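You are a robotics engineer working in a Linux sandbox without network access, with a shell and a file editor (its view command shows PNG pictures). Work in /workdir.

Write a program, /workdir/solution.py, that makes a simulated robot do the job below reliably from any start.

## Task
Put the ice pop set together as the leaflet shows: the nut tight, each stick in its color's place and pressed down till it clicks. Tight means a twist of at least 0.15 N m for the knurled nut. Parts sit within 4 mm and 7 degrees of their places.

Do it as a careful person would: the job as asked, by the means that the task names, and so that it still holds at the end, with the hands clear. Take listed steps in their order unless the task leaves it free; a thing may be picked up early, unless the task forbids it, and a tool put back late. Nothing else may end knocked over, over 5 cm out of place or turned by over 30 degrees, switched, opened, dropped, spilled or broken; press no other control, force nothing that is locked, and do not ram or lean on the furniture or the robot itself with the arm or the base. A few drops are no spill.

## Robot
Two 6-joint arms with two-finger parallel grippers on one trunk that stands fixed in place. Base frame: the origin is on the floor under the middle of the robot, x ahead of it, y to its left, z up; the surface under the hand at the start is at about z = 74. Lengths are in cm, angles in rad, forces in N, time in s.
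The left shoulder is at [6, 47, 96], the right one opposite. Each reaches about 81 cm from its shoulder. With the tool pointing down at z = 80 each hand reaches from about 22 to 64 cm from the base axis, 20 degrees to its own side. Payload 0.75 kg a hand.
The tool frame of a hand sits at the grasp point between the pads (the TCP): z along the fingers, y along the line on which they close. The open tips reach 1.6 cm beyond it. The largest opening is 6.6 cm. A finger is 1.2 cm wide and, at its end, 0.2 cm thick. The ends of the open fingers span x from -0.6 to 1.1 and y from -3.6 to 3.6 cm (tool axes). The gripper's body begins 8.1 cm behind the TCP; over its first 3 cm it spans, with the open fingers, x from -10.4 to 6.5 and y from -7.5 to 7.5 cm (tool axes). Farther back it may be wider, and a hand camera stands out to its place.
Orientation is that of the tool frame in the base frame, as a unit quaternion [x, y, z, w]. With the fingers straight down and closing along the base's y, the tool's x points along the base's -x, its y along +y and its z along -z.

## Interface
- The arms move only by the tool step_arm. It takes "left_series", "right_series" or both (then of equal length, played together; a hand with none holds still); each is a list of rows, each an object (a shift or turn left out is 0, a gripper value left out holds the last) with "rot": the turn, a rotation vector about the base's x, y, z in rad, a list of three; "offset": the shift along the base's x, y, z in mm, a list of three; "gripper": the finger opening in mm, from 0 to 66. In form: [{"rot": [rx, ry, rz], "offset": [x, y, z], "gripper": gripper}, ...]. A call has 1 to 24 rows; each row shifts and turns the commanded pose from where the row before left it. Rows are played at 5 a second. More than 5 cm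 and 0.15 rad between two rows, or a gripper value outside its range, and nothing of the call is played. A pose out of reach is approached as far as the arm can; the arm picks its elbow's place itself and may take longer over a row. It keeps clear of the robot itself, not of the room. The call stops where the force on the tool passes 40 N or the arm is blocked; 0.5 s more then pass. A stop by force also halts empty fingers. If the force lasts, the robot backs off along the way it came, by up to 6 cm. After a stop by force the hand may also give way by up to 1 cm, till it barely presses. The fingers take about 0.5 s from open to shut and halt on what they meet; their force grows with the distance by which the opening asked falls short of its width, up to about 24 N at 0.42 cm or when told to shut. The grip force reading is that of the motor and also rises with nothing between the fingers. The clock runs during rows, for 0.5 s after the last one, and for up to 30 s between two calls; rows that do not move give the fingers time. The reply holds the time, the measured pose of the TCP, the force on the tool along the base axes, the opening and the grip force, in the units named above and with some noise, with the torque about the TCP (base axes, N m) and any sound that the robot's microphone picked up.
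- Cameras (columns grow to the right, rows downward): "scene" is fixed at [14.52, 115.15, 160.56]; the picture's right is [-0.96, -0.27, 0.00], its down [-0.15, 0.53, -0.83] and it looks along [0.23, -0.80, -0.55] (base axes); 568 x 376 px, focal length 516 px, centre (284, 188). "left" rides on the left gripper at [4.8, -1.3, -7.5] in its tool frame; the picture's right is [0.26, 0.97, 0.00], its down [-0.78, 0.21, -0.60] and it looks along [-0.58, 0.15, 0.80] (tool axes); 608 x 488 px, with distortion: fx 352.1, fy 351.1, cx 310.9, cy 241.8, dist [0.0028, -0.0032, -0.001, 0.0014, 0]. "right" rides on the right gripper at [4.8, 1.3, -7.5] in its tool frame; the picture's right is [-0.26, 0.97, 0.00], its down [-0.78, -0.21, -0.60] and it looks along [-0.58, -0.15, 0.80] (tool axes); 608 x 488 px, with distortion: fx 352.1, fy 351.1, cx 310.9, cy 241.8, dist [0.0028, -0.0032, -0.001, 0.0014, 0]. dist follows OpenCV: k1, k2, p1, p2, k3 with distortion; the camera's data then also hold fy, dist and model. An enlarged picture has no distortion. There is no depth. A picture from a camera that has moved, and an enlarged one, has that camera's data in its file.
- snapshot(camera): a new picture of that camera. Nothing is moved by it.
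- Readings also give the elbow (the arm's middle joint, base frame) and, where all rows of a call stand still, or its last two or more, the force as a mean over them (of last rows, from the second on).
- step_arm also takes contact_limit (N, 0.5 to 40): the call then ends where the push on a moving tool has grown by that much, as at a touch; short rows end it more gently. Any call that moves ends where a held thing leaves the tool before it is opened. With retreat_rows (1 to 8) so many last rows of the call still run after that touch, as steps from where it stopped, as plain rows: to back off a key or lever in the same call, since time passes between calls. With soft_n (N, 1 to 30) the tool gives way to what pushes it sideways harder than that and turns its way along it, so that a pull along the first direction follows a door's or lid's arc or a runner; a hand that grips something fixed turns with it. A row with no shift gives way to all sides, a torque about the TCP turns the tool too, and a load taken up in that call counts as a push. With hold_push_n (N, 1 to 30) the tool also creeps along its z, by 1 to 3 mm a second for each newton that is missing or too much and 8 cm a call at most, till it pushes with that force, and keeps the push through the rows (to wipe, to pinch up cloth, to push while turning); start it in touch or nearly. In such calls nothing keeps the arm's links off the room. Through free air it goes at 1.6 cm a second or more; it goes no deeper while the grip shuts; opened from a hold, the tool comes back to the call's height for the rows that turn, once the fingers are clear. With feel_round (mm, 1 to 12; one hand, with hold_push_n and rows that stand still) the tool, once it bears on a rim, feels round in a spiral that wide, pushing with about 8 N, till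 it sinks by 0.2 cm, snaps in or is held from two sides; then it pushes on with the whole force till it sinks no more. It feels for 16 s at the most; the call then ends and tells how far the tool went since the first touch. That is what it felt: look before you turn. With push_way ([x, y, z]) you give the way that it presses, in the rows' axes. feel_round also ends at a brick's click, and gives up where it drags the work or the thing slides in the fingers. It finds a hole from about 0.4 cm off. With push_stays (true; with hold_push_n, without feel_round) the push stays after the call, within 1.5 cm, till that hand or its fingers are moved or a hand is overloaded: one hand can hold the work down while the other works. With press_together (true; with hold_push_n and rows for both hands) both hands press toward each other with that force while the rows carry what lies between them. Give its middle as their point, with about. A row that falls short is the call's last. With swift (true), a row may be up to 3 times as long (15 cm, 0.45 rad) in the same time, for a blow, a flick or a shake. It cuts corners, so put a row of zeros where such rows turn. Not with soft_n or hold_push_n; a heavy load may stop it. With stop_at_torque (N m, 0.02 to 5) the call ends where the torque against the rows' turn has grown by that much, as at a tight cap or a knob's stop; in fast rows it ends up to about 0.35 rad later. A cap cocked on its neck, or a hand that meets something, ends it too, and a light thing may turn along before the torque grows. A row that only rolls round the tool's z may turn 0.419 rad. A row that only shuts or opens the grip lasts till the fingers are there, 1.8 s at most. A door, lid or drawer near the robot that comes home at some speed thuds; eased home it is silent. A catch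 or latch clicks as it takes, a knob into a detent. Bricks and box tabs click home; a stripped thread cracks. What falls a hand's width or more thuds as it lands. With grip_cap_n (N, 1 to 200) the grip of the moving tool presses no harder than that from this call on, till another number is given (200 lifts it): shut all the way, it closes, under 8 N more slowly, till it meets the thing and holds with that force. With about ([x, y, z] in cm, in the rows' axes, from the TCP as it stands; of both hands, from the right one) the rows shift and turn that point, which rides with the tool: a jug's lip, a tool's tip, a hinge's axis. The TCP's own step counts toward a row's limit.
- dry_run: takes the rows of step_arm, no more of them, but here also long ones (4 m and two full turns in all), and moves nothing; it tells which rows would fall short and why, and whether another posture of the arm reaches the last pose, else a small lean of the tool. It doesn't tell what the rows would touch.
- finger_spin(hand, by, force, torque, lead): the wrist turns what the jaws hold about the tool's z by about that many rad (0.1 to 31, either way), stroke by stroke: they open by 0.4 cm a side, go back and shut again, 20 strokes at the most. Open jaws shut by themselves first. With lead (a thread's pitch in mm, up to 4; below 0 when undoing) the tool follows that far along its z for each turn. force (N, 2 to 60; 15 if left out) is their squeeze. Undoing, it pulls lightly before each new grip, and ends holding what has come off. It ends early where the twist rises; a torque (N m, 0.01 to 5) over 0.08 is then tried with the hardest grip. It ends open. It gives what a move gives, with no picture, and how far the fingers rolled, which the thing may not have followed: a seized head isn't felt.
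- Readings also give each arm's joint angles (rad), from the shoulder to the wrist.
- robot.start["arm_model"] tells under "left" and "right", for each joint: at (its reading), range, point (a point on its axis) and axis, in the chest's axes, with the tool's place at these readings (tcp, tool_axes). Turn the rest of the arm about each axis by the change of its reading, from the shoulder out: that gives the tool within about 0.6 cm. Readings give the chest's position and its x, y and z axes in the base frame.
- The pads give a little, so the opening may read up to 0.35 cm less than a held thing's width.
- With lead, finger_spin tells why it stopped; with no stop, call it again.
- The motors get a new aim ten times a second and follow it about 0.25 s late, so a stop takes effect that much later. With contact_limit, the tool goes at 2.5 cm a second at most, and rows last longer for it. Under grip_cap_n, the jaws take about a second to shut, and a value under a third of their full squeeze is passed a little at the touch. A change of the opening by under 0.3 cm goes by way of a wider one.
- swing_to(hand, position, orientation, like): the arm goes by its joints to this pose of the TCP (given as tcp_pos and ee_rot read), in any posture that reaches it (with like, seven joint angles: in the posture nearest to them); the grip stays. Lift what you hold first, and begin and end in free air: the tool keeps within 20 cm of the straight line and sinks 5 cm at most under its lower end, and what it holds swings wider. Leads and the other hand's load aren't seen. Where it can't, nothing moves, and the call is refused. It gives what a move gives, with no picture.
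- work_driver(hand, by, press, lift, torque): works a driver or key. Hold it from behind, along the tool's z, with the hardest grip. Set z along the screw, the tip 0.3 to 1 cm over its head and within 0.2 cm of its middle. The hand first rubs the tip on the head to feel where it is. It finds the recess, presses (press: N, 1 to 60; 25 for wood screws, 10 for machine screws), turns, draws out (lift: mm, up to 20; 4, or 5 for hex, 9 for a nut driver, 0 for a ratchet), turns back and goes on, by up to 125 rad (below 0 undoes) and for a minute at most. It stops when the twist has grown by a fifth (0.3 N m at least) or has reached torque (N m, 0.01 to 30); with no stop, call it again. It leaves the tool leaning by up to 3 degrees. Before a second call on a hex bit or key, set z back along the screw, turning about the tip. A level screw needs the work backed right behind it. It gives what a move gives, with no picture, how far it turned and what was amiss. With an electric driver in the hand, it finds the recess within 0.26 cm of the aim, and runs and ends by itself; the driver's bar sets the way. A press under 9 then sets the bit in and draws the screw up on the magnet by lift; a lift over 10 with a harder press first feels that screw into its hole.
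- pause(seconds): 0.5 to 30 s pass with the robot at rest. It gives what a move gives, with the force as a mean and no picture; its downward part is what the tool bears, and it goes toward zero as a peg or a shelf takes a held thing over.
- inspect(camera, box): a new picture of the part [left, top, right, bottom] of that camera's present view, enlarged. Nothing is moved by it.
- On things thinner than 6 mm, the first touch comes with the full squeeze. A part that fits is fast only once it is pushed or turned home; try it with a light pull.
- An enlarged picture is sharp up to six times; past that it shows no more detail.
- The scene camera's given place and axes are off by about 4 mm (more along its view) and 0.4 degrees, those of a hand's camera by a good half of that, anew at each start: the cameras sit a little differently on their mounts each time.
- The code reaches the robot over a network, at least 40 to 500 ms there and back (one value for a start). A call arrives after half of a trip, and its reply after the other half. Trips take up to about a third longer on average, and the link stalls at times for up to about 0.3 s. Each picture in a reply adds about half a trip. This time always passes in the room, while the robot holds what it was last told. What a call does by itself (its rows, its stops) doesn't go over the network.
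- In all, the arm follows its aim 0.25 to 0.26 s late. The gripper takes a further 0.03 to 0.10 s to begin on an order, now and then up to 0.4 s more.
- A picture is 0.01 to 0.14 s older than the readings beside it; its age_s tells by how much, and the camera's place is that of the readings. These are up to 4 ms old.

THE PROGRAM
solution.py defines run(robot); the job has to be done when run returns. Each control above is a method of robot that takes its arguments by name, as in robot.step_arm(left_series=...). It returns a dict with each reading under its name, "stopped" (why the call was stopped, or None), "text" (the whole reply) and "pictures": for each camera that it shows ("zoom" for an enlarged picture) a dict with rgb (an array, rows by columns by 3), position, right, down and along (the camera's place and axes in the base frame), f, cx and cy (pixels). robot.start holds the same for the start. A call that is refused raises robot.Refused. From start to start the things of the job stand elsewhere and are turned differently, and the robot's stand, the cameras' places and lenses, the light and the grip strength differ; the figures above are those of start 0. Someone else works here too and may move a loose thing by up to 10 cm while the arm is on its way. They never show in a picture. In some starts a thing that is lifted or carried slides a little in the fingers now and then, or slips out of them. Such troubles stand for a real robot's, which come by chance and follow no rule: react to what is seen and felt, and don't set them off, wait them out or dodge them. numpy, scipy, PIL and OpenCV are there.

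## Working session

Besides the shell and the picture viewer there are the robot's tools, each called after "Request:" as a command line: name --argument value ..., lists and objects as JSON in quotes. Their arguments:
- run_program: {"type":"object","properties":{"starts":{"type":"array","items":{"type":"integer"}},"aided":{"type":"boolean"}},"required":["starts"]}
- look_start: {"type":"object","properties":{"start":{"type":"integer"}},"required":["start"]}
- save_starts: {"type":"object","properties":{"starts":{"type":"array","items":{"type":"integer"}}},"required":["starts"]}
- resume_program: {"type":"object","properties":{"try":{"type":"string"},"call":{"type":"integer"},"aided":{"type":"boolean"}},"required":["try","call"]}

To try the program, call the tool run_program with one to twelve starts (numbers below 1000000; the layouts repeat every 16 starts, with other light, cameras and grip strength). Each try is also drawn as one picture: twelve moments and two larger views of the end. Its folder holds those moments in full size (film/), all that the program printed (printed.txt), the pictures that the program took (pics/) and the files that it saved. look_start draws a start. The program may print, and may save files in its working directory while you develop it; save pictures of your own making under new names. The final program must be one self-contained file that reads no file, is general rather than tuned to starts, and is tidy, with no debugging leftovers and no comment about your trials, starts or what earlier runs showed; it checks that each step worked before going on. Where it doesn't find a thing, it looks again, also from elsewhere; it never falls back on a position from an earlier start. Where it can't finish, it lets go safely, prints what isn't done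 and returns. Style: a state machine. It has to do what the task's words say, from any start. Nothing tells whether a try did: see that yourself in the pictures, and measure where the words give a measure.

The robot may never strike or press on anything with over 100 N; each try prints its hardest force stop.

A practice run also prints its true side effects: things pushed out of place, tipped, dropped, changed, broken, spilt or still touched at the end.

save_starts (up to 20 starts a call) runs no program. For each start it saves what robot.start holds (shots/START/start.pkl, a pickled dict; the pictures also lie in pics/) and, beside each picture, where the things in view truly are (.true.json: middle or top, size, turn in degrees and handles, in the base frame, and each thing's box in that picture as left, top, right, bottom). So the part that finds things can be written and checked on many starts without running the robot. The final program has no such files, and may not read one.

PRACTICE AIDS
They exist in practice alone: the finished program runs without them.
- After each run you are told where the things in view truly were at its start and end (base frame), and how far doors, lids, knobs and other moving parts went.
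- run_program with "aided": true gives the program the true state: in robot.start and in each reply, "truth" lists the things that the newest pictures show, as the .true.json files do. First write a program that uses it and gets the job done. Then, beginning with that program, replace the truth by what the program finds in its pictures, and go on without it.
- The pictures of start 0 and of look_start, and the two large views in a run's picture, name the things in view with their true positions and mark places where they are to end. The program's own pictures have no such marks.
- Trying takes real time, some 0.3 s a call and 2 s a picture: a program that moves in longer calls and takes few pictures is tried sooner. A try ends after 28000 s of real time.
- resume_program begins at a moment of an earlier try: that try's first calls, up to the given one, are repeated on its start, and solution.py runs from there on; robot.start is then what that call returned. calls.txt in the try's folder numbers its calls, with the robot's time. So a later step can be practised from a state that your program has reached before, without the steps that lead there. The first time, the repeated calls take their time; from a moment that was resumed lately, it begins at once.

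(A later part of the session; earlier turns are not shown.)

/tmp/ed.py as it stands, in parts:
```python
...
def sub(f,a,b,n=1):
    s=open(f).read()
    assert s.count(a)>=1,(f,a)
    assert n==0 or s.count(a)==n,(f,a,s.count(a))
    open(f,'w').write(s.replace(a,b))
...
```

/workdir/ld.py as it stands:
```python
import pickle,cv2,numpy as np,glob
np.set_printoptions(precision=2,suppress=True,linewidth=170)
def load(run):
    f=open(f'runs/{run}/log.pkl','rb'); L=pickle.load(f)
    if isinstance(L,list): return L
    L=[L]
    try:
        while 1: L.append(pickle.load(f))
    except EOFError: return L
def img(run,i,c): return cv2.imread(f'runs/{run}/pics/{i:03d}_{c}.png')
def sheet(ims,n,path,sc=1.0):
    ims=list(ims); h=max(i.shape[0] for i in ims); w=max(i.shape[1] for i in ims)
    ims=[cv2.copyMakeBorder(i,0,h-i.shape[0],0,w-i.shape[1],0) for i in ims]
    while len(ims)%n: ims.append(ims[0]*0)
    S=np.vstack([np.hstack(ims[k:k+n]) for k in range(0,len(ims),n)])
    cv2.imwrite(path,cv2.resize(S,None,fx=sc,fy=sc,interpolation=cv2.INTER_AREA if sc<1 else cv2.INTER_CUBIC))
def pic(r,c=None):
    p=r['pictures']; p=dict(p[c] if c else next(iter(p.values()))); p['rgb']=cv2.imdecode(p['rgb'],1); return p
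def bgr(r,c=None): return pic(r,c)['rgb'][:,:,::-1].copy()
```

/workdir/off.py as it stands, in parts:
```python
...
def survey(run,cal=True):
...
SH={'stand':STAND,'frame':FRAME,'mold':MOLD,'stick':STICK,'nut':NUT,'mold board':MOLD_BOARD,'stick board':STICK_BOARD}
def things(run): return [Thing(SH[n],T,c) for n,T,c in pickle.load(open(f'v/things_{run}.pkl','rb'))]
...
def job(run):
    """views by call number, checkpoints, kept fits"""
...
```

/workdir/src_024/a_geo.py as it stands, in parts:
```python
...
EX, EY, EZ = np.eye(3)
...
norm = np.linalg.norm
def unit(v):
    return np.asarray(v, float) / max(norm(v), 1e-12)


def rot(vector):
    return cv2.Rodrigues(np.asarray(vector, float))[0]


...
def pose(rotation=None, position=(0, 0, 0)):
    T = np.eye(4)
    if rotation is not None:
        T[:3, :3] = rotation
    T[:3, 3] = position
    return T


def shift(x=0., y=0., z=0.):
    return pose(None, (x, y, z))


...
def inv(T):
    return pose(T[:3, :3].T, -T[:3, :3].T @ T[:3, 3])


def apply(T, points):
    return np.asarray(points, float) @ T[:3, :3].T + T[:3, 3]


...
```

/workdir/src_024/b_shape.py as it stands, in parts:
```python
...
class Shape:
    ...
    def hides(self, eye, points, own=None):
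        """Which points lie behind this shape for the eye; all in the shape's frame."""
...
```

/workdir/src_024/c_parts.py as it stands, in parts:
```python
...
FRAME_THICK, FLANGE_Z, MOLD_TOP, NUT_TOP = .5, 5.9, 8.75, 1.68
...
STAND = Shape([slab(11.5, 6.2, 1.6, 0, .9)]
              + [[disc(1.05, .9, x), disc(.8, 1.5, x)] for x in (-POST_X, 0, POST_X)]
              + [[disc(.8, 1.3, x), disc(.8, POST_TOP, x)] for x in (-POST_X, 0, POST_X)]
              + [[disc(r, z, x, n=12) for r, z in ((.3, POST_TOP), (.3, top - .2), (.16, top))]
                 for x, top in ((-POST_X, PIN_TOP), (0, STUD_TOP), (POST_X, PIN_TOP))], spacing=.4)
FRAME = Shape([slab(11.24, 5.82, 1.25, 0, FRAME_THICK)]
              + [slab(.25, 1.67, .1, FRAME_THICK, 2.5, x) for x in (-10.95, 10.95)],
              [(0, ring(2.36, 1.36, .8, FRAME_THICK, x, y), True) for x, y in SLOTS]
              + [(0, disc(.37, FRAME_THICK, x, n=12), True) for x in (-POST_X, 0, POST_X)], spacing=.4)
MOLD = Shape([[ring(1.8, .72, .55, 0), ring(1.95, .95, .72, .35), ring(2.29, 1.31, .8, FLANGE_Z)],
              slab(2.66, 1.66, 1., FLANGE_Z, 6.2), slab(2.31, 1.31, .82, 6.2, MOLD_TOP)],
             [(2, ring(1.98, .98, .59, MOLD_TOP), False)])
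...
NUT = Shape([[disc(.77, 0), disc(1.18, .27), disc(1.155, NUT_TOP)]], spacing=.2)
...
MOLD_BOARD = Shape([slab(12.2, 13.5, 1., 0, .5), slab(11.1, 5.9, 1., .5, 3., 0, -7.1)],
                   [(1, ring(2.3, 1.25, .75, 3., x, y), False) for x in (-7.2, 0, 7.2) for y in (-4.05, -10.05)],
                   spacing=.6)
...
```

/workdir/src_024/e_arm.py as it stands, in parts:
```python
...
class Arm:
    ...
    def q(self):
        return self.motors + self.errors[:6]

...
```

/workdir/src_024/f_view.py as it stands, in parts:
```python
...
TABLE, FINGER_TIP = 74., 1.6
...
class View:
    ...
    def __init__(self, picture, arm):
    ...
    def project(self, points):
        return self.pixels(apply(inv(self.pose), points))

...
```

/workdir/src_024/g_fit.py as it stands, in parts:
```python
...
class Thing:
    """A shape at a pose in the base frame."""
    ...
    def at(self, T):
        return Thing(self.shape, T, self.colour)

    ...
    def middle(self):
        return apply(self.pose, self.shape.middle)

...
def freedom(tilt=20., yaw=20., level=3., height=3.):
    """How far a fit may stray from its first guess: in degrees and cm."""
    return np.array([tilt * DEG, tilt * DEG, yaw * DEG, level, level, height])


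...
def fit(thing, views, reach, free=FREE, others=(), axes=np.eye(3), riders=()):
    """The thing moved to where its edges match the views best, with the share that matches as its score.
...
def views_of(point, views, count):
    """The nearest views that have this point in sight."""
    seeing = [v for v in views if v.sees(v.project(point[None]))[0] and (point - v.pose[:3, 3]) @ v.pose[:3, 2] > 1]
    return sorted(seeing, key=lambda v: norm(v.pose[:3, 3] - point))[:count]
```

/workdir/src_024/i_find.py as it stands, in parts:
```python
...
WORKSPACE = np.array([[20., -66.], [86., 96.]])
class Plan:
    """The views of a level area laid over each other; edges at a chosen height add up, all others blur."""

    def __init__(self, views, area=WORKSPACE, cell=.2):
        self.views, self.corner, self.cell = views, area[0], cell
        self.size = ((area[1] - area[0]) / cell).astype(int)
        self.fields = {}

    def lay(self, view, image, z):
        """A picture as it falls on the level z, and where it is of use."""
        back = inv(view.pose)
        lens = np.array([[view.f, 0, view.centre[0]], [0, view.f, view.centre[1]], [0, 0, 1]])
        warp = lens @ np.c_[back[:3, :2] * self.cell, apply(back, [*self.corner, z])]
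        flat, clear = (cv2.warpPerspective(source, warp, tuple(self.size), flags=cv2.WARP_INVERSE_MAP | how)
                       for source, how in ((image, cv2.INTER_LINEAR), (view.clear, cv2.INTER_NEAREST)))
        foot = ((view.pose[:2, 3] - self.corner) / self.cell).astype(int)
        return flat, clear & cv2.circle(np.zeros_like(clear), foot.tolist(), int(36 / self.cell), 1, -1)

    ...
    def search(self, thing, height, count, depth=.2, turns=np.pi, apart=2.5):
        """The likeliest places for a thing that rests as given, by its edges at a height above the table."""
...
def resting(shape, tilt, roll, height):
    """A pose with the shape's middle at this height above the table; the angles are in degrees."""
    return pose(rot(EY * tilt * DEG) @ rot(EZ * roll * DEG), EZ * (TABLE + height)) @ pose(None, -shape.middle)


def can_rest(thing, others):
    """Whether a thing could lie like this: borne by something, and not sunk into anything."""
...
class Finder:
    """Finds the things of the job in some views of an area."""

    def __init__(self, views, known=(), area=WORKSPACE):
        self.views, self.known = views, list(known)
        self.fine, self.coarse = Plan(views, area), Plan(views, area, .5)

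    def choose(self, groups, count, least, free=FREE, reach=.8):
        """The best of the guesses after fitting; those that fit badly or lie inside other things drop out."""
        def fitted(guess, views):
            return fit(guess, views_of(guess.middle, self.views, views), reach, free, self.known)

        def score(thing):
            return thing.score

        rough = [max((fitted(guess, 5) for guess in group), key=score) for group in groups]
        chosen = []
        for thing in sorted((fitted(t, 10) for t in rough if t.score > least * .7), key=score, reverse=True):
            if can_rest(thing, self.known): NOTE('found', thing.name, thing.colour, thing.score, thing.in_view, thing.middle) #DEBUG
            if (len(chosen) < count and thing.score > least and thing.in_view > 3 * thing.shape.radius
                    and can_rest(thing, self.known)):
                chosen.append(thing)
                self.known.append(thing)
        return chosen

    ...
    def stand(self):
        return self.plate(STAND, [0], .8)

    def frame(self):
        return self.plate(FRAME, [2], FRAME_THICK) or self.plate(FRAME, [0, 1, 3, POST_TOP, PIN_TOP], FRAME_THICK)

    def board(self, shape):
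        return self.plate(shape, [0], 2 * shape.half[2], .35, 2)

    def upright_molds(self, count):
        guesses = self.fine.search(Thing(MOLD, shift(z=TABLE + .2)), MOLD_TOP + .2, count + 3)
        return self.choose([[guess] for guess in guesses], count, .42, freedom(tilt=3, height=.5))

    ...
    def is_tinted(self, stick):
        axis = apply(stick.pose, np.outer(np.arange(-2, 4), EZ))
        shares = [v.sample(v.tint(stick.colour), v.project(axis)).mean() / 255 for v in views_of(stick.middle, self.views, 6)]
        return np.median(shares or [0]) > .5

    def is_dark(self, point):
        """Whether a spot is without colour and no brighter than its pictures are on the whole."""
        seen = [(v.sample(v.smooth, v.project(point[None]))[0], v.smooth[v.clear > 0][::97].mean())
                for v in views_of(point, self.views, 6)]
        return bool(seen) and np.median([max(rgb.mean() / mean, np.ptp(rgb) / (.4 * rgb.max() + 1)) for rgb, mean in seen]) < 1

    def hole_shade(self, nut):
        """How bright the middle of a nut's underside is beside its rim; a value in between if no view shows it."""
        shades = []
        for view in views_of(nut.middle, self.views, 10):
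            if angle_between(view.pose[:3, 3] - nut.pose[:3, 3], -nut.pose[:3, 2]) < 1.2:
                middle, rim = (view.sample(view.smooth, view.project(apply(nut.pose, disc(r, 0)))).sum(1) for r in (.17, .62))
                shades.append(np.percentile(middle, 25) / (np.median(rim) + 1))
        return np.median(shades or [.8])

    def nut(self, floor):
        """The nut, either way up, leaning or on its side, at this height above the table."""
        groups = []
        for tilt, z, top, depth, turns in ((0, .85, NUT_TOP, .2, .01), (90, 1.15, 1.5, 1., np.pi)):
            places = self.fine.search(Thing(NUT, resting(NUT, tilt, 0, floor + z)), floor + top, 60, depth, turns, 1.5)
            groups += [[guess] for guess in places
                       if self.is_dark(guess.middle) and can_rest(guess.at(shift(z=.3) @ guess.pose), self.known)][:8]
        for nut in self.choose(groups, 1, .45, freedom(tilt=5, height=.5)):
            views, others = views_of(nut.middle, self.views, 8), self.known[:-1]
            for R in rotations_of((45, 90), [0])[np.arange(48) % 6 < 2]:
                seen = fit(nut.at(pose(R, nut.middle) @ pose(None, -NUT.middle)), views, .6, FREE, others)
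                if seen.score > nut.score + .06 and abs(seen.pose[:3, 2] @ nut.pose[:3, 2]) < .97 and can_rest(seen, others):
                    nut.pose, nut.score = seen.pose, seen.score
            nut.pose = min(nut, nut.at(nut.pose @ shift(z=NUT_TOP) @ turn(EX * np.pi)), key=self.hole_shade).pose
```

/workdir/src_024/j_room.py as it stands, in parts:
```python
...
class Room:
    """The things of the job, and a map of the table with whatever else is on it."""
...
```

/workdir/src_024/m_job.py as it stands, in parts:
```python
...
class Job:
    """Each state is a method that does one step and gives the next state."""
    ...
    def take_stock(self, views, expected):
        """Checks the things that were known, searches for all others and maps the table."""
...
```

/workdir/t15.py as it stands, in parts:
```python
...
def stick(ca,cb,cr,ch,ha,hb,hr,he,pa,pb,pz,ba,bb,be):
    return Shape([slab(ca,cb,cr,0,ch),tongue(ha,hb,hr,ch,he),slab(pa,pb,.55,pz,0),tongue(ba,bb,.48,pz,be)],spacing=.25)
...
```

```bash
cd /workdir && export OMP_NUM_THREADS=1; cat t48.py; sed -n 1,60p off.py; grep -n "def views_of" -A14 src/*.py; grep -n "def survey_poses" -B8 -A16 src/*.py | cut -d- -f3-; python t48.py 025_start43 154 236 "[42.34,-20.52,75.31]"
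```

```text
from off import *
run=sys.argv[1]; a,b=int(sys.argv[2]),int(sys.argv[3]); p=np.array(eval(sys.argv[4]),float); n=int(sys.argv[5]) if len(sys.argv)>5 else 6
g,V,P,K=job(run)
vs=views_of(p,[V[i] for i in V.calls if a<=i<=b],n)
sheet([cv2.circle(v.rgb[:,:,::-1].copy(),tuple(v.project(p).astype(int)),4,(0,255,0)) for v in vs],3,'v/a.png')
from ld import *
import time,json,os,sys
exec(''.join(open(f).read() for f in sorted(glob.glob('src/*.py'))))
ZO={'ice pop stand':4.35,'slotted frame':1.25,'ice pop mold':4.4,'knurled nut':.85,'mold drying board':1.5,'stick drying board':3.25}
def survey(run,cal=True):
    L=load(run)
    class R: start=L[0][2]
    g=Rig(R); V=[]; truth={}
    for n,k,r in L:
        g.reply.update(r)
        for t in r.get('truth',[]): truth[(t['name'],tuple(np.round(t['centre'][:2])))]=t
        if n=='snapshot' and k['camera']!='scene':
            a=getattr(g,k['camera']); V.append(View(pic(r),a))
    f=f'v/cal_{run}.pkl'
    if cal and os.path.exists(f):
        e,g.points=pickle.load(open(f,'rb'))
        for a,x in zip(g.arms,e): a.adopt(x)
        for v in V: v.mask_fingers()
    return g,V,list(truth.values())

def CHECKPOINT(*a): pass
def NOTE(*a,keep=None):
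    if os.environ.get('V'): print('     ',*[('%.2f'%x if isinstance(x,float) else x) for x in a])
SH={'stand':STAND,'frame':FRAME,'mold':MOLD,'stick':STICK,'nut':NUT,'mold board':MOLD_BOARD,'stick board':STICK_BOARD}
def things(run): return [Thing(SH[n],T,c) for n,T,c in pickle.load(open(f'v/things_{run}.pkl','rb'))]
def overlay(v,ts,others=(),size=300,margin=1.1,full=False):
    c=v.project(ts[0].middle); r=ts[0].shape.radius*v.f/norm(v.pose[:3,3]-ts[0].middle)*margin; sc=size/2/r
    if full: sc=full; c=np.zeros(2); r=0
    im=cv2.warpAffine(v.rgb[:,:,::-1],np.array([[sc,0,-(c[0]-r)*sc],[0,sc,-(c[1]-r)*sc]]),tuple((v.size*sc).astype(int)) if full else (size,size),flags=cv2.INTER_CUBIC)
    for t in ts:
        e=Edges(v,t,.3,[o for o in list(others)+list(ts) if o is not t])
        if len(e.points):
            for u,l in zip(v.project(apply(t.pose,e.points)),e.match(t.pose,.07)[1]): cv2.circle(im,tuple(np.round((u-c+r)*sc*8).astype(int)),8,(0,int(255*min(1,l*1.5)),int(255*min(1,2-2*l))),-1,cv2.LINE_AA,3)
    return im
def job(run):
    """views by call number, checkpoints, kept fits"""
    L=load(run); P,K=pickle.load(open(f'runs/{run}/points.pkl','rb'))
    class R: start=L[0][2]
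    p=P[min(P)]; R.start={**p['start'],**R.start}
    g=Rig(R); V={}
    for a,e,gr in zip(g.arms,p['errors'],p['gray']): a.adopt(e); a.gray=gr
    class Lazy(dict):
        def __missing__(s,i):
            g.reply.update(S[i]); return View(pic(L[i][2]),getattr(g,L[i][1]['camera']))
    S={}
    for i,(n,k,r) in enumerate(L):
        g.reply.update(r)
        if n=='snapshot' and k['camera']!='scene': S[i]=dict(g.reply)
    V=Lazy(); V.calls=list(S); g.log=L
    return g,V,P,[(i,w,[Thing(SH[n],T,c) for n,T,c in ts]) for i,w,ts in K]
src/g_fit.py:137:def views_of(point, views, count):
src/g_fit.py-138-    """The nearest views that have this point in sight."""
src/g_fit.py-139-    seeing = [v for v in views if v.sees(v.project(point[None]))[0] and (point - v.pose[:3, 3]) @ v.pose[:3, 2] > 1]
src/g_fit.py-140-    return sorted(seeing, key=lambda v: norm(v.pose[:3, 3] - point))[:count]
src/g_fit.py-141-
src/g_fit.py-142-

def around_shoulder(arm, bearing, distance, height, spin=0., lean=0., sway=0.):
    """A tool pose by its bearing (positive outward) and distance from the arm's shoulder."""
    s = np.sign(arm.link.shoulder[1])
    x, y, _ = arm.link.shoulder + rot(EZ * s * bearing) @ EX * distance
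    return downward((x, y, TABLE + height), s * (bearing + spin), lean, s * (bearing + sway))


src/f_view.py:113:def survey_poses(arm):
    """Tool poses from which a hand sees its half of the table, from many sides."""
    return [around_shoulder(arm, *spot) for spot in (
        (.55, 32, 28, 0., -.2), (0., 28, 30, .2, -.25), (-.5, 32, 27, .1, -.25, .8), (-1., 42, 29, .7, -.25, .6),
        (-1.08, 50, 26, -.3, -.1), (-.75, 46, 29, -1.2, .3, 1.4), (-.25, 44, 27, -1.5, .3, 1.6),
        (.3, 44, 29, -1.5, .3, 1.5), (.15, 56, 27, -2.6, .45, .4), (-.35, 58, 28, -2.5, .5, .5),
        (-.75, 60, 26, -2.2, .55, .5), (-.95, 60, 27, -1., .5, .3), (-.85, 58, 28, 1.5, .5, -.5),
        (-.95, 58, 26, 2.6, .45, -.3), (-.55, 58, 28, 2.6, .5, -.3), (-.6, 44, 26, 1.6, .3, -1.5),
        (-.05, 46, 29, 1.5, .3, -1.4), (.45, 54, 27, 2.4, .45, -.5), (-.6, 45, 28, .2, .2))]
```

View /workdir/v/a.png

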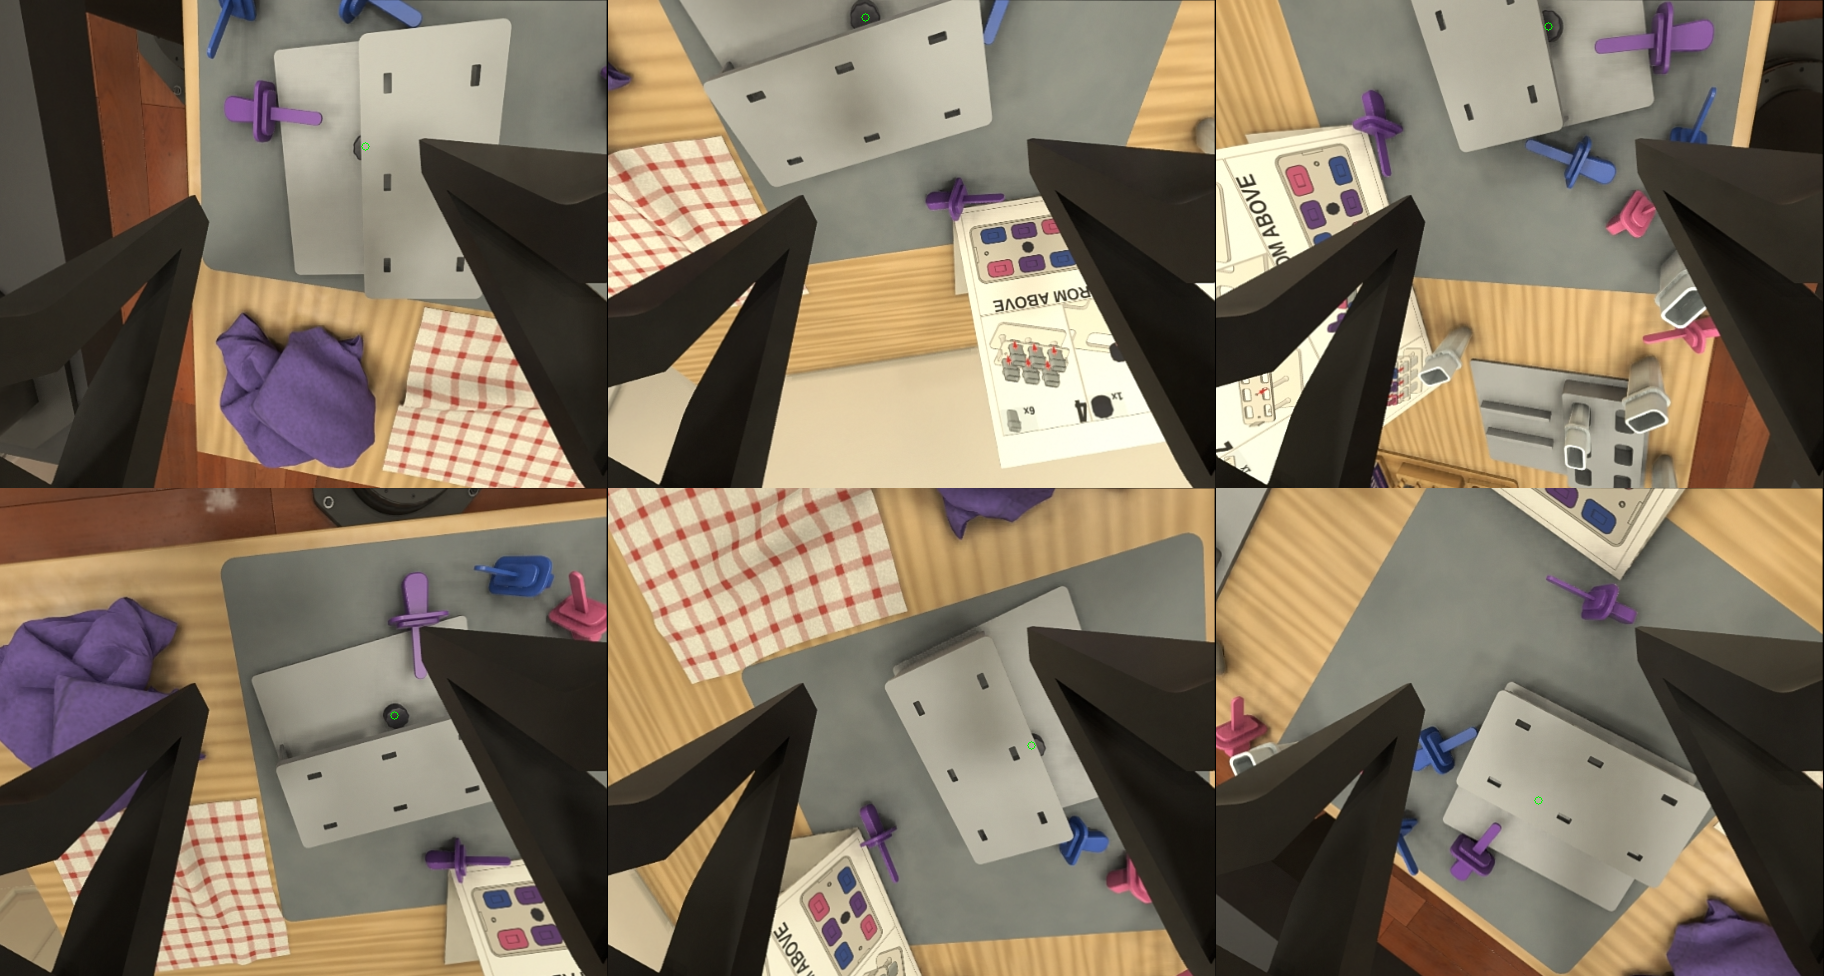

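```bash
cd /workdir && sed -n 1,142p src/g_fit.py | grep -v "^$"; grep -n "def hides" -A16 src/b_shape.py
```

```text
# ---------------------------------------------------------------- fitting shapes to pictures
class Thing:
    """A shape at a pose in the base frame."""
    def __init__(self, shape, T, colour=None):
        self.name, self.shape, self.pose, self.colour = NAMES[shape], shape, T, colour
        self.score = self.in_view = 0.
    def at(self, T):
        return Thing(self.shape, T, self.colour)
    @property
    def middle(self):
        return apply(self.pose, self.shape.middle)
    def hides(self, eye, points):
        rays = points - eye
        near = norm(np.cross(rays, self.middle - eye), axis=1) < self.shape.radius * norm(rays, axis=1)
        if near.any():
            back = inv(self.pose)
            near[near] = self.shape.hides(apply(back, eye), apply(back, points[near]))
        return near
class Edges:
    """The steps in a picture that lie across a thing's edges, within some reach of where they are expected."""
    def __init__(self, view, thing, reach, others):
        self.view = view
        shape, C = thing.shape, view.pose
        to_camera = inv(C) @ thing.pose
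        index, _ = shape.seen_edges(inv(to_camera)[:3, 3], thing.colour is None)
        local = apply(to_camera, shape.point[index])
        index = index[view.sees(view.pixels(local)) & (local[:, 2] > 1)]
        for other in others:
            index = index[~other.hides(C[:3, 3], apply(thing.pose, shape.point[index]) * .995 + C[:3, 3] * .005)]
        self.points = shape.point[index]
        if len(index) < 6:
            self.points = self.points[:0]
            return
        local = apply(to_camera, self.points)
        pixels = view.pixels(local)
        self.zoom = view.f / local[:, 2]
        def in_picture(directions):
            return (view.pixels(local + directions @ to_camera[:3, :3].T * .001) - pixels) / .001
        along = in_picture(shape.tangent[index])
        stretch = norm(along, axis=1) + 1e-9
        along /= stretch[:, None]
        self.normal = along[:, ::-1] * [1, -1]
        outward = (self.normal * in_picture(shape.face_a[index] + shape.face_b[index])).sum(1)
        self.normal[outward < 0] *= -1
        self.weight = shape.length[index] * np.minimum(stretch / self.zoom, 1)
        span = int(np.clip(reach * np.median(self.zoom), 4, 70))
        steps = np.arange(-span - 2, span + 3)
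        line = pixels[:, None] + steps[:, None] * self.normal[:, None]
        a, b = (view.sample(view.smooth, line + side * along[:, None]) for side in (1, -1))
        slope = norm((a + b)[:, 2:] - (a + b)[:, :-2], axis=2) / 4
        before, here, after = slope[:, :-2], slope[:, 1:-1], slope[:, 2:]
        clean = (np.maximum(here - norm(a - b, axis=2)[:, 2:-2] / 2, 0) / (3.5 if shape in (STICK, NUT) else 6)) ** 1.5
        strength = clean / (clean + 1) * ((here > before) & (here >= after) & view.sees(line[:, 2:-2]))
        if thing.colour:
            tint = view.sample(view.tint(thing.colour), line) / 255
            inner, outer = ndimage.maximum_filter1d(tint, 3)[:, :-4], ndimage.minimum_filter1d(tint, 5)[:, 4:]
            strength *= np.clip((inner - outer) / .4, .4 * inner, 1)
        offset = steps[2:-2] + np.clip((before - after) / (2 * (before + after - 2 * here) - 1e-6), -.5, .5)
        best = np.argsort(-strength, axis=1)[:, :5]
        self.strength = np.take_along_axis(strength, best, 1)
        self.found = np.take_along_axis(offset, best, 1) + (pixels * self.normal).sum(1, keepdims=True)
    def expected(self, to_camera):
        return (self.view.pixels(apply(to_camera, self.points)) * self.normal).sum(1)
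    def match(self, T, slack):
        """For each edge point: the step nearby, how well it matches and the spread of its place in pixels."""
        spread = np.hypot(slack * self.zoom, 1.)
        expected = self.expected(inv(self.view.pose) @ T)
        off = self.found - expected[:, None]
        likely = self.strength * np.exp(-.5 * (off / spread[:, None]) ** 2)
        return expected + (likely ** 2 * off).sum(1) / ((likely ** 2).sum(1) + 1e-9), likely.max(1), spread
    def equations(self, T, slack, pivot):
        """Normal equations for a turn about the pivot and a shift, along the base's axes."""
        found, likely, spread = self.match(T, slack)
        C = self.view.pose
        local = apply(inv(C) @ T, self.points)
        pull = np.c_[self.normal, -(self.normal * local[:, :2]).sum(1) / local[:, 2]] * self.zoom[:, None] @ C[:3, :3].T
        J = np.c_[np.cross(apply(T, self.points) - pivot, pull), pull]
        w = likely * self.weight / spread ** 2 * min(2., 60 / self.weight.sum())
        return J.T @ (J * w[:, None]), J.T @ (w * (found - self.expected(inv(C) @ T)))
def edges_of(thing, views, reach, others=()):
    return [e for e in (Edges(view, thing, reach, others) for view in views) if len(e.points)]
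def freedom(tilt=20., yaw=20., level=3., height=3.):
    """How far a fit may stray from its first guess: in degrees and cm."""
    return np.array([tilt * DEG, tilt * DEG, yaw * DEG, level, level, height])
FREE, RESTING = freedom(), freedom(tilt=.3, height=.06)
def fit(thing, views, reach, free=FREE, others=(), axes=np.eye(3), riders=()):
    """The thing moved to where its edges match the views best, with the share that matches as its score.
    Riders are things, each with its pose on this one, whose edges count too.
    """
    thing, anchor = thing.at(thing.pose), thing.pose @ pose(None, thing.shape.middle)
    both = np.kron(np.eye(2), axes)
    prior = both @ np.diag(free ** -2.) @ both.T
    while True:
        group = {thing: np.eye(4), **{rider.at(thing.pose @ on): on for rider, on in riders}}
        edges = {part: edges_of(part, views, reach, [t for t in (*others, *group) if t is not part]) for part in group}
        for slack in np.geomspace(reach / 2, reach / 5, 5):
            centred = thing.pose @ pose(None, thing.shape.middle)
            sums = [e.equations(thing.pose @ on, slack, thing.middle) for part, on in group.items() for e in edges[part]]
            step = np.linalg.solve(prior + sum(H for H, _ in sums), prior @ delta(centred, anchor) + sum(b for _, b in sums))
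            thing.pose = moved(centred, step) @ pose(None, -thing.shape.middle)
        if reach < .3:
            break
        reach = max(reach / 2, .25)
    rate(thing, edges[thing])
    return thing
def rate(thing, edges):
    """Notes how much of the thing's edges is in view, in cm, and which share of them the pictures bear out."""
    thing.in_view = sum(e.weight.sum() for e in edges)
    thing.score = sum(e.match(thing.pose, .07)[1] @ e.weight for e in edges) / (thing.in_view + 1.)
    return thing.score
def views_of(point, views, count):
    """The nearest views that have this point in sight."""
    seeing = [v for v in views if v.sees(v.project(point[None]))[0] and (point - v.pose[:3, 3]) @ v.pose[:3, 2] > 1]
    return sorted(seeing, key=lambda v: norm(v.pose[:3, 3] - point))[:count]
91:    def hides(self, eye, points, own=None):
92-        """Which points lie behind this shape for the eye; all in the shape's frame."""
93-        hidden = np.zeros(len(points), bool)
94-        rays = points - eye
95-        for index, planes in enumerate(self.planes):
96-            rate = rays @ planes[:, :3].T
97-            rate[np.abs(rate) < 1e-9] = 1e-9
98-            t = (planes[:, 3] - planes[:, :3] @ eye) / rate
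99-            enter = np.where(rate < 0, t, 0).max(1)
100-            hit = enter < np.where(rate > 0, t, 1).min(1).clip(None, 1) - 1e-4
101-            if own is not None:
102-                hit &= own != index
103-            for solid, outline, through in self.openings:
104-                if solid == index and through and hit.any():
105-                    heights = self.corners[index][:, 2]
106-                    hit &= ~(self._passes(eye, rays, outline, heights.min())
107-                             & self._passes(eye, rays, outline, heights.max()))
```

```bash
cd /workdir && export OMP_NUM_THREADS=1; cat > e1.py <<'E'
from ed import *
f='src/i_find.py'
sub(f,'''    def choose(self, groups''','''    def open_views(self, point, count):
        """The nearest views in which none of the known things hides this point."""
        return [view for view in views_of(point, self.views, 3 * count)
                if not any(thing.hides(view.pose[:3, 3], point[None])[0] for thing in self.known)][:count]

    def choose(self, groups''')
sub(f,'''            return fit(guess, views_of(guess.middle, self.views, views), reach, free, self.known)
''','''            if guess.shape.radius < 10:
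                return fit(guess, self.open_views(guess.middle, views), reach, free, self.known)
            return fit(guess, views_of(guess.middle, self.views, views), reach, free, self.known)
''')
sub(f,"for v in views_of(stick.middle, self.views, 6)]","for v in self.open_views(stick.middle, 6)]")
sub(f,"for v in views_of(point, self.views, 6)]","for v in self.open_views(point, 6)]")
sub(f,"for view in views_of(nut.middle, self.views, 10):","for view in self.open_views(nut.middle, 10):")
E
cat ed.py; ls t4*.py t3*.py | tr '\n' ' '; cat t6.py r6.sh; grep -l take_stock t*.py
```

```text
import sys
def sub(f,a,b,n=1):
    s=open(f).read()
    assert s.count(a)>=1,(f,a)
    assert n==0 or s.count(a)==n,(f,a,s.count(a))
    open(f,'w').write(s.replace(a,b))
def between(f,a,b,new):
    s=open(f).read(); i=s.index(a); j=s.index(b,i+1) if b else len(s)
    open(f,'w').write(s[:i]+new+s[j:])
t3.py t30.py t31.py t32.py t33.py t34.py t35.py t36.py t37.py t38.py t39.py t4.py t40.py t41.py t42.py t43.py t44.py t45.py t46.py t47.py t48.py t49.py from t4 import *
import off
for run in sys.argv[1:]:
    g,V,truth=survey(run); F=Finder(V); print(run); t0=time.process_time(); S=[]
    off.NOTE=lambda *a: S.append(a[2])
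    def rep(l):
        print('  %.0fs'%(time.process_time()-t0),l[0].name if l else '-',np.array(S),'; '.join(err(f,{'mold':'pop mold','stick':'pop stick','stand':'pop stand','mold board':'mold dry','stick board':'stick dry'}.get(f.name,f.name),truth) for f in l[-2:])); S.clear(); return l
    F.stand(); F.frame(); m=F.upright_molds(6); S.clear(); rep(F.boards())
    for c in('pink','purple','blue'): rep(F.sticks(c,2))
    rep(F.nut())
    if len(m)<6: rep(F.lying_molds(6-len(m)))
    pickle.dump([(t.name,t.pose,t.colour) for t in F.known],open(f'v/things_{run}.pkl','wb'))
export OMP_NUM_THREADS=1; echo "$@" | xargs -n1 -P2 sh -c 'python t6.py $0 > v/o_$0'; for r in "$@"; do cat v/o_$r; done | grep -v board | awk '/stick/ && !/FALSE/ {printf "%s ", substr($0, index($0,"["), index($0,"]")-index($0,"[")+1); next} {print}'
t28.py
t29.py
```

```bash
cd /workdir && export OMP_NUM_THREADS=1; cat > e1.py <<'E'
from ed import *
f='src/i_find.py'
sub(f,"views_of(guess.middle, self.views, views), reach","self.best_views(guess.middle, views), reach")
sub(f,"for v in views_of(stick.middle, self.views, 6)]","for v in self.best_views(stick.middle, 6)]")
sub(f,"for v in views_of(point, self.views, 6)]","for v in self.best_views(point, 5)]")
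sub(f,"for view in views_of(nut.middle, self.views, 10):","for view in self.best_views(nut.middle, 10):")
sub(f,"views, others = views_of(nut.middle, self.views, 8),","views, others = self.best_views(nut.middle, 8),")
sub(f,'''    def choose(self, groups''','''    def best_views(self, point, count):
        """The nearest views of a point; those in which a known thing hides it come last."""
        def hidden(view):
            eye = view.pose[:3, 3]
            return any(thing.hides(eye, point[None] + unit(eye - point) * 1.5)[0] for thing in self.known)

        return sorted(views_of(point, self.views, 3 * count), key=hidden)[:count]

    def choose(self, groups''')
E
python e1.py; cat t29.py; cat > t54.py <<'E'
# t54.py run a b [prev checkpoint]: redo take_stock offline
from off import *
import off
run=sys.argv[1]; g,V,P,K=job(run)
for spec in sys.argv[2:]:
    a,b=map(int,spec.split(','))
    J=Job.__new__(Job); J.rig=g; J.left,J.right=g.arms; J.done=set(); ts=[]
    if a:
        p=P[a]; ts=[Thing(SH[n],T.copy(),c) for n,T,c in p['things']]
        R=J.room=Room.__new__(Room); R.things=ts; J.done={t for t,d in zip(ts,p['done']) if d}
    vs=[V[i] for i in V.calls if a<=i<=b]; t0=time.process_time()
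    J.take_stock(vs,ts)
    old=[Thing(SH[n],T,c) for n,T,c in P[b]['things']]
    d=[min([norm(t.middle-o.middle)+3*(1-t.pose[:3,2]@o.pose[:3,2]) for o in old if o.shape is t.shape],default=99) for t in J.room.things]
    print(run,a,b,len(old),'->',len(d),'%.0fs'%(time.process_time()-t0),[(t.name,t.middle.round(1),round(t.score,2),round(x,1)) for t,x in zip(J.room.things,d) if x>.25],flush=True)
E
python t54.py 025_start43 154,236 236,318 & python t54.py 025_start43 318,400 400,482; wait
```

```text
# take_stock on the recorded surveys, against the stored things
import off; from off import *
for s in map(int,sys.argv[1:]):
    run=f'01{int(s>7)}_start{s}'; g,V,T=survey(run); J=Job.__new__(Job); J.rig=g; J.left,J.right=g.arms; J.done=set()
    t0=time.time(); J.take_stock(V,[]); bad=[]
    for t in things(run):
        m=min([u for u in J.room.things if u.shape is t.shape and u.colour==t.colour],key=lambda u:norm(u.middle-t.middle),default=None)
        if m is None or norm(m.middle-t.middle)>.3 or m.pose[:3,2]@t.pose[:3,2]<.99: bad.append((t.name,t.middle,m and (m.middle,m.pose[:3,2],m.score)))
    print(s,len(J.room.things),'%.0fs'%(time.time()-t0),bad,__import__('resource').getrusage(0).ru_maxrss>>10,flush=True)
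025_start43 318 400 16 -> 16 19s []
025_start43 154 236 16 -> 16 20s []
025_start43 400 482 17 -> 17 11s []
025_start43 236 318 16 -> 16 20s []
```

```bash
cd /workdir && export OMP_NUM_THREADS=1; cat > t55.py <<'E'
from off import *
g,V,P,K=job('025_start43'); p=np.array([42.34,-20.52,75.31])
for a,b in ((154,236),(236,318),(318,400),(400,482)):
    ts=[Thing(SH[n],T.copy(),c) for n,T,c in P[b]['things'] if n!='nut']
    F=Finder([V[i] for i in V.calls if a<=i<=b],ts)
    for floor in (0,.25,.5):
        pl=F.fine.search(Thing(NUT,resting(NUT,0,0,floor+.85)),floor+NUT_TOP,400,.2,.01,1.5)
        k=np.argmin([norm((q.middle-p)[:2]) for q in pl]); q=pl[k]
        dark=[i for i,x in enumerate(pl[:k+1]) if F.is_dark(x.middle) and can_rest(x.at(shift(z=.3)@x.pose),ts)]
        print(a,floor,k,q.middle,'%.2f %.2f'%(q.score,pl[0].score),F.is_dark(q.middle),can_rest(q.at(shift(z=.3)@q.pose),ts),len(dark),'%.2f'%fit(q,F.best_views(q.middle,5),.8,freedom(tilt=5,height=.5),ts).score)
E
python t55.py
```

```text
154 0 80 [ 42.2  -20.8   74.85] 0.22 0.50 True True 7 0.77
154 0.25 40 [ 42.2 -20.6  75.1] 0.25 0.48 True True 5 0.77
154 0.5 36 [ 42.2  -20.6   75.35] 0.25 0.44 True True 3 0.78
236 0 104 [ 42.2  -20.8   74.85] 0.19 0.53 True True 6 0.80
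236 0.25 77 [ 42.2 -20.8  75.1] 0.20 0.52 True True 6 0.80
236 0.5 58 [ 42.2  -20.6   75.35] 0.21 0.50 True True 4 0.81
318 0 157 [ 42.   -20.2   74.85] 0.17 0.51 True True 13 0.59
318 0.25 276 [ 42.  -20.   75.1] 0.13 0.48 True True 34 0.78
318 0.5 286 [ 42.   -20.4   75.35] 0.13 0.43 True True 33 0.79
400 0 53 [ 42.2  -20.8   74.85] 0.25 0.54 True True 5 0.80
400 0.25 21 [ 42.2 -20.6  75.1] 0.29 0.52 True True 2 0.80
400 0.5 14 [ 42.2  -20.6   75.35] 0.29 0.48 True True 2 0.79
```

```bash
cd /workdir && export OMP_NUM_THREADS=1; cat > e1.py <<'E'
from ed import *
f='src/i_find.py'
sub(f,'''    def __init__(self, views, area=WORKSPACE, cell=.2):
        self.views, self.corner, self.cell = views, area[0], cell
        self.size = ((area[1] - area[0]) / cell).astype(int)
        self.fields = {}
''','''    def __init__(self, views, cell=.2, known=()):
        self.views, self.corner, self.cell, self.known = views, WORKSPACE[0], cell, known
        self.size = ((WORKSPACE[1] - WORKSPACE[0]) / cell).astype(int)
        self.fields = {}

    def unhidden(self, view, z):
        """Where in a picture neither the fingers nor an overhanging part of a known thing hide the level z."""
        clear = view.clear.copy()
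        for corners in (apply(thing.pose, solid) for thing in self.known for solid in thing.shape.corners):
            if corners[:, 2].min() > z + .5 and apply(inv(view.pose), corners)[:, 2].min() > 5:
                cv2.fillConvexPoly(clear, cv2.convexHull(view.project(corners).astype(np.int32)), 0)
        return clear
''')
sub(f,"(view.clear, cv2.INTER_NEAREST)))","(self.unhidden(view, z), cv2.INTER_NEAREST)))")
sub(f,'''    def __init__(self, views, known=(), area=WORKSPACE):
        self.views, self.known = views, list(known)
        self.fine, self.coarse = Plan(views, area), Plan(views, area, .5)
''','''    def __init__(self, views, known=()):
        self.views, self.known = views, list(known)
        self.fine, self.coarse = Plan(views, known=self.known), Plan(views, .5)
''')
sub(f,'''floor + top, 60, depth, turns, 1.5)
            groups += [[guess] for guess in places
                       if self.is_dark(guess.middle) and can_rest(guess.at(shift(z=.3) @ guess.pose), self.known)][:8]
''','''floor + top, 200, depth, turns, 1.5)
            groups += itertools.islice(([guess] for guess in places if self.is_dark(guess.middle)
                                        and can_rest(guess.at(shift(z=.3) @ guess.pose), self.known)), 14)
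''')
sub(f,'"""Finds the things of the job in some views of an area."""','"""Finds the things of the job in views of the table."""')
sub(f,'"""The views of a level area laid','"""The views of the table laid')
E
python e1.py; grep -n "Plan(" src/*.py; grep -n "def pose" -B3 -A8 src/f_view.py
```

```text
src/i_find.py:143:        self.fine, self.coarse = Plan(views, known=self.known), Plan(views, .5)
src/j_room.py:52:        plan = Plan(views, self.AREA, self.CELL)
src/m_job.py:123:        guesses = [frame] + Plan(views).search(frame.at(shift(z=TABLE + POST_TOP)), POST_TOP + FRAME_THICK, 4)
47-        return cv2.GaussianBlur(self.rgb.astype(np.float32), (0, 0), .8)
48-
49-    @property
50:    def pose(self):
51-        if self.posed is not self.arm.errors:
52-            self.posed, self.place = self.arm.errors, self.tool @ moved(self.mount, self.arm.errors[6:12])
53-        return self.place
54-
55-    @property
56-    def tool(self):
57-        return self.arm.link.forward(self.motors + self.arm.errors[:6])
58-
```

```bash
cd /workdir && export OMP_NUM_THREADS=1; cat > e1.py <<'E'
from ed import *
f='src/i_find.py'
sub(f,'''    def __init__(self, views, cell=.2, known=()):
        self.views, self.corner, self.cell, self.known = views, WORKSPACE[0], cell, known
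        self.size = ((WORKSPACE[1] - WORKSPACE[0]) / cell).astype(int)
''','''    def __init__(self, views, area=WORKSPACE, cell=.2, known=()):
        self.views, self.corner, self.cell, self.known = views, area[0], cell, known
        self.size = ((area[1] - area[0]) / cell).astype(int)
''')
sub(f,"Plan(views, .5)","Plan(views, cell=.5)")
E
python e1.py; python t55.py | grep " 0 " & python t54.py 025_start43 154,236 236,318 318,400 400,482; wait; (timeout 450 python t29.py 0 1 2 3 4 5 6 7 > v/o1 & timeout 450 python t29.py 8 9 10 11 12 13 14 15 > v/o2; wait); cat v/o1 v/o2
```

```text
154 0 7 [ 42.4  -20.6   74.85] 0.42 0.50 True True 1 0.78
154 0.5 0 [ 42.2  -20.6   75.35] 0.46 0.46 True True 1 0.78
236 0 9 [ 42.2  -20.8   74.85] 0.37 0.53 True True 1 0.80
318 0 19 [ 42.2  -20.8   74.85] 0.31 0.51 True True 1 0.79
400 0 6 [ 42.4  -20.6   74.85] 0.44 0.54 True True 1 0.80
400 0.5 0 [ 42.2  -20.4   75.35] 0.51 0.51 True True 1 0.80
025_start43 154 236 16 -> 17 15s [('nut', array([ 42.3, -20.5,  75.3]), np.float64(0.79), 99)]
025_start43 236 318 16 -> 17 16s [('nut', array([ 42.3, -20.5,  75.4]), np.float64(0.8), 99)]
025_start43 318 400 16 -> 17 16s [('nut', array([ 42.3, -20.5,  75.4]), np.float64(0.78), 99)]
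025_start43 400 482 17 -> 17 17s []
0 17 36s [] 401
1 17 33s [] 401
2 17 34s [] 401
3 17 44s [] 412
4 17 45s [] 412
5 17 44s [('mold board', array([44.65, 19.37, 75.32]), (array([30.55, 19.26, 75.57]), array([0.02, 0.01, 1.  ]), np.float64(0.4708538934861771)))] 412
6 17 34s [] 412
7 17 44s [] 412
8 17 58s [] 387
9 17 46s [] 387
10 17 33s [] 409
11 17 34s [] 409
12 17 44s [] 409
13 17 35s [] 412
14 17 36s [] 412
15 17 43s [] 412
```

```bash
cd /workdir && export OMP_NUM_THREADS=1; cat > t56.py <<'E'
from off import *
for s in map(int,sys.argv[1:]):
    run=f'01{int(s>7)}_start{s}'; g,V,T=survey(run); ts=things(run); B=[t for t in ts if t.shape is MOLD_BOARD][0]
    known=[t for t in ts if t.shape in (STAND,FRAME) or (t.shape is MOLD and t.pose[2,2]>.9)]
    F=Finder(V,known); out=[]
    shape=MOLD_BOARD; top=3; middle = shape.point[np.abs(shape.point[:, 2] - top) < .1].mean(0)
    for pl in (F.fine,Plan(V)):
        gs=pl.search(Thing(shape,shift(z=TABLE)),top,2); out.append([(x.middle[:2].round(1).tolist(),round(float(x.score),2)) for x in gs])
    flip=B.at(B.pose @ pose(rot(EZ * np.pi), middle) @ pose(None, -middle))
    sc=[[round(float(fit(t,vs(t.middle),.8,freedom(tilt=1,height=.3),known).score),2) for t in (B,flip)] for vs in (lambda p:F.best_views(p,10),lambda p:views_of(p,V,10))]
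    print(s,B.middle[:2],out,sc,flush=True)
E
python t56.py 5 0 1 2 3 4 6 7 > v/o1 & python t56.py 8 9 10 11 12 13 14 15 > v/o2; wait; cat v/o1 v/o2;  V=1 python t29.py 5 | grep board
```

```text
5 [44.65 19.37] [[([30.6, 19.4], 0.66), ([44.2, 19.4], 0.43)], [([30.6, 19.2], 0.63), ([44.2, 19.4], 0.43)]] [[0.59, 0.47], [0.59, 0.47]]
0 [54.69 29.15] [[([40.6, 29.2], 0.67), ([54.0, 29.0], 0.42)], [([40.6, 29.2], 0.67), ([54.0, 29.0], 0.42)]] [[0.61, 0.47], [0.61, 0.47]]
1 [49.88 14.02] [[([35.8, 13.8], 0.61), ([49.4, 14.0], 0.43)], [([35.6, 14.0], 0.57), ([49.4, 14.0], 0.43)]] [[0.58, 0.46], [0.58, 0.46]]
2 [49.58 34.26] [[([35.6, 34.4], 0.68), ([49.0, 34.2], 0.41)], [([35.6, 34.4], 0.68), ([49.0, 34.2], 0.4)]] [[0.62, 0.5], [0.62, 0.5]]
3 [46.08 28.06] [[([32.0, 27.6], 0.67), ([45.6, 28.0], 0.43)], [([32.0, 27.6], 0.65), ([45.6, 28.0], 0.43)]] [[0.61, 0.49], [0.6, 0.49]]
4 [49.25 29.23] [[([35.2, 29.0], 0.71), ([48.8, 29.2], 0.43)], [([35.2, 29.0], 0.71), ([48.8, 29.2], 0.43)]] [[0.63, 0.49], [0.63, 0.49]]
6 [48.45 22.75] [[([34.4, 22.8], 0.65), ([48.0, 22.8], 0.42)], [([34.4, 22.8], 0.64), ([48.0, 22.8], 0.42)]] [[0.62, 0.48], [0.62, 0.48]]
7 [44.34 34.25] [[([30.4, 34.2], 0.66), ([44.0, 34.2], 0.42)], [([30.4, 34.2], 0.63), ([44.0, 34.2], 0.42)]] [[0.59, 0.5], [0.57, 0.5]]
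8 [49.41 33.61] [[([35.4, 33.8], 0.68), ([35.4, 41.0], 0.41)], [([35.4, 33.8], 0.67), ([35.4, 41.0], 0.41)]] [[0.63, 0.48], [0.63, 0.48]]
9 [51.42 24.7 ] [[([37.4, 25.0], 0.67), ([51.0, 24.8], 0.42)], [([37.4, 25.0], 0.64), ([51.0, 24.8], 0.42)]] [[0.63, 0.48], [0.63, 0.48]]
10 [44.88 28.11] [[([30.8, 28.2], 0.66), ([44.4, 28.0], 0.45)], [([30.8, 28.2], 0.63), ([44.4, 28.0], 0.45)]] [[0.57, 0.48], [0.57, 0.48]]
11 [43.92 34.39] [[([30.0, 34.4], 0.65), ([43.6, 34.4], 0.42)], [([30.0, 34.4], 0.62), ([43.6, 34.4], 0.42)]] [[0.6, 0.5], [0.6, 0.5]]
12 [49.12 44.04] [[([35.2, 44.2], 0.65), ([48.6, 44.2], 0.41)], [([35.2, 44.2], 0.65), ([48.6, 44.2], 0.41)]] [[0.61, 0.49], [0.61, 0.49]]
13 [44.54 34.05] [[([30.6, 34.0], 0.6), ([44.0, 34.0], 0.42)], [([30.6, 34.0], 0.57), ([44.0, 34.0], 0.42)]] [[0.59, 0.5], [0.59, 0.5]]
14 [54.94 28.9 ] [[([40.8, 29.0], 0.69), ([54.4, 28.8], 0.41)], [([40.8, 29.0], 0.69), ([54.4, 28.8], 0.41)]] [[0.66, 0.49], [0.66, 0.49]]
15 [49.43 19.27] [[([35.4, 19.0], 0.7), ([48.8, 19.2], 0.43)], [([35.4, 19.0], 0.7), ([48.8, 19.2], 0.43)]] [[0.59, 0.49], [0.59, 0.49]]
      found mold board None 0.47 1669.17 [30.55 19.26 75.57]
      found stick board None 0.69 1136.38 [ 44.04 -36.65  77.17]
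5 17 42s [('mold board', array([44.65, 19.37, 75.32]), (array([30.55, 19.26, 75.57]), array([0.02, 0.01, 1.  ]), np.float64(0.4708538934861771)))] 375
```

```bash
cd /workdir && export OMP_NUM_THREADS=1; cat > t57.py <<'E'
import off; from off import *
g,V,T=survey('010_start5'); F=Finder(V); F.stand(); F.frame(); F.upright_molds(6)
cr=off.can_rest
def c(t,o):
    r=cr(t,o); p=apply(t.pose,t.shape.cloud); print(t.middle,t.score,r,p[:,2].min()-TABLE,t.pose[:3,2]); return r
off.can_rest=c
F.board(MOLD_BOARD)
E
python t57.py; grep -h "found mold board" runs/02[0245]_*/trace.txt | awk '{print $5}' | sort -n | tr '\n' ' '
```

```text
[44.65 19.38 75.3 ] 0.5884113416886116 False -0.46194781654629935 [0.02 0.01 1.  ]
[44.65 19.38 75.3 ] 0.5884113416886116 False -0.46194781654629935 [0.02 0.01 1.  ]
[30.55 19.26 75.57] 0.4708538934861771 True -0.30841291715012176 [0.02 0.01 1.  ]
[30.55 19.26 75.57] 0.4708538934861771 True -0.30841291715012176 [0.02 0.01 1.  ]
[44.41 19.35 74.93] 0.3957129734502074 False -0.8518109150911783 [0.01 0.01 1.  ]
[58.55 19.47 74.75] 0.3241056830902154 False -1.1056595280963393 [ 0.02 -0.01  1.  ]
0.53 0.57 0.58 0.58 0.58 0.58 0.58 0.59 0.59 0.59 0.59 0.59 0.60 0.60 0.60 0.61 0.61 0.61 0.62 0.62 0.62 0.62 0.62 0.63 0.63 0.63 0.63 0.63 0.64 0.64 0.64 0.65 0.65 0.65 
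```

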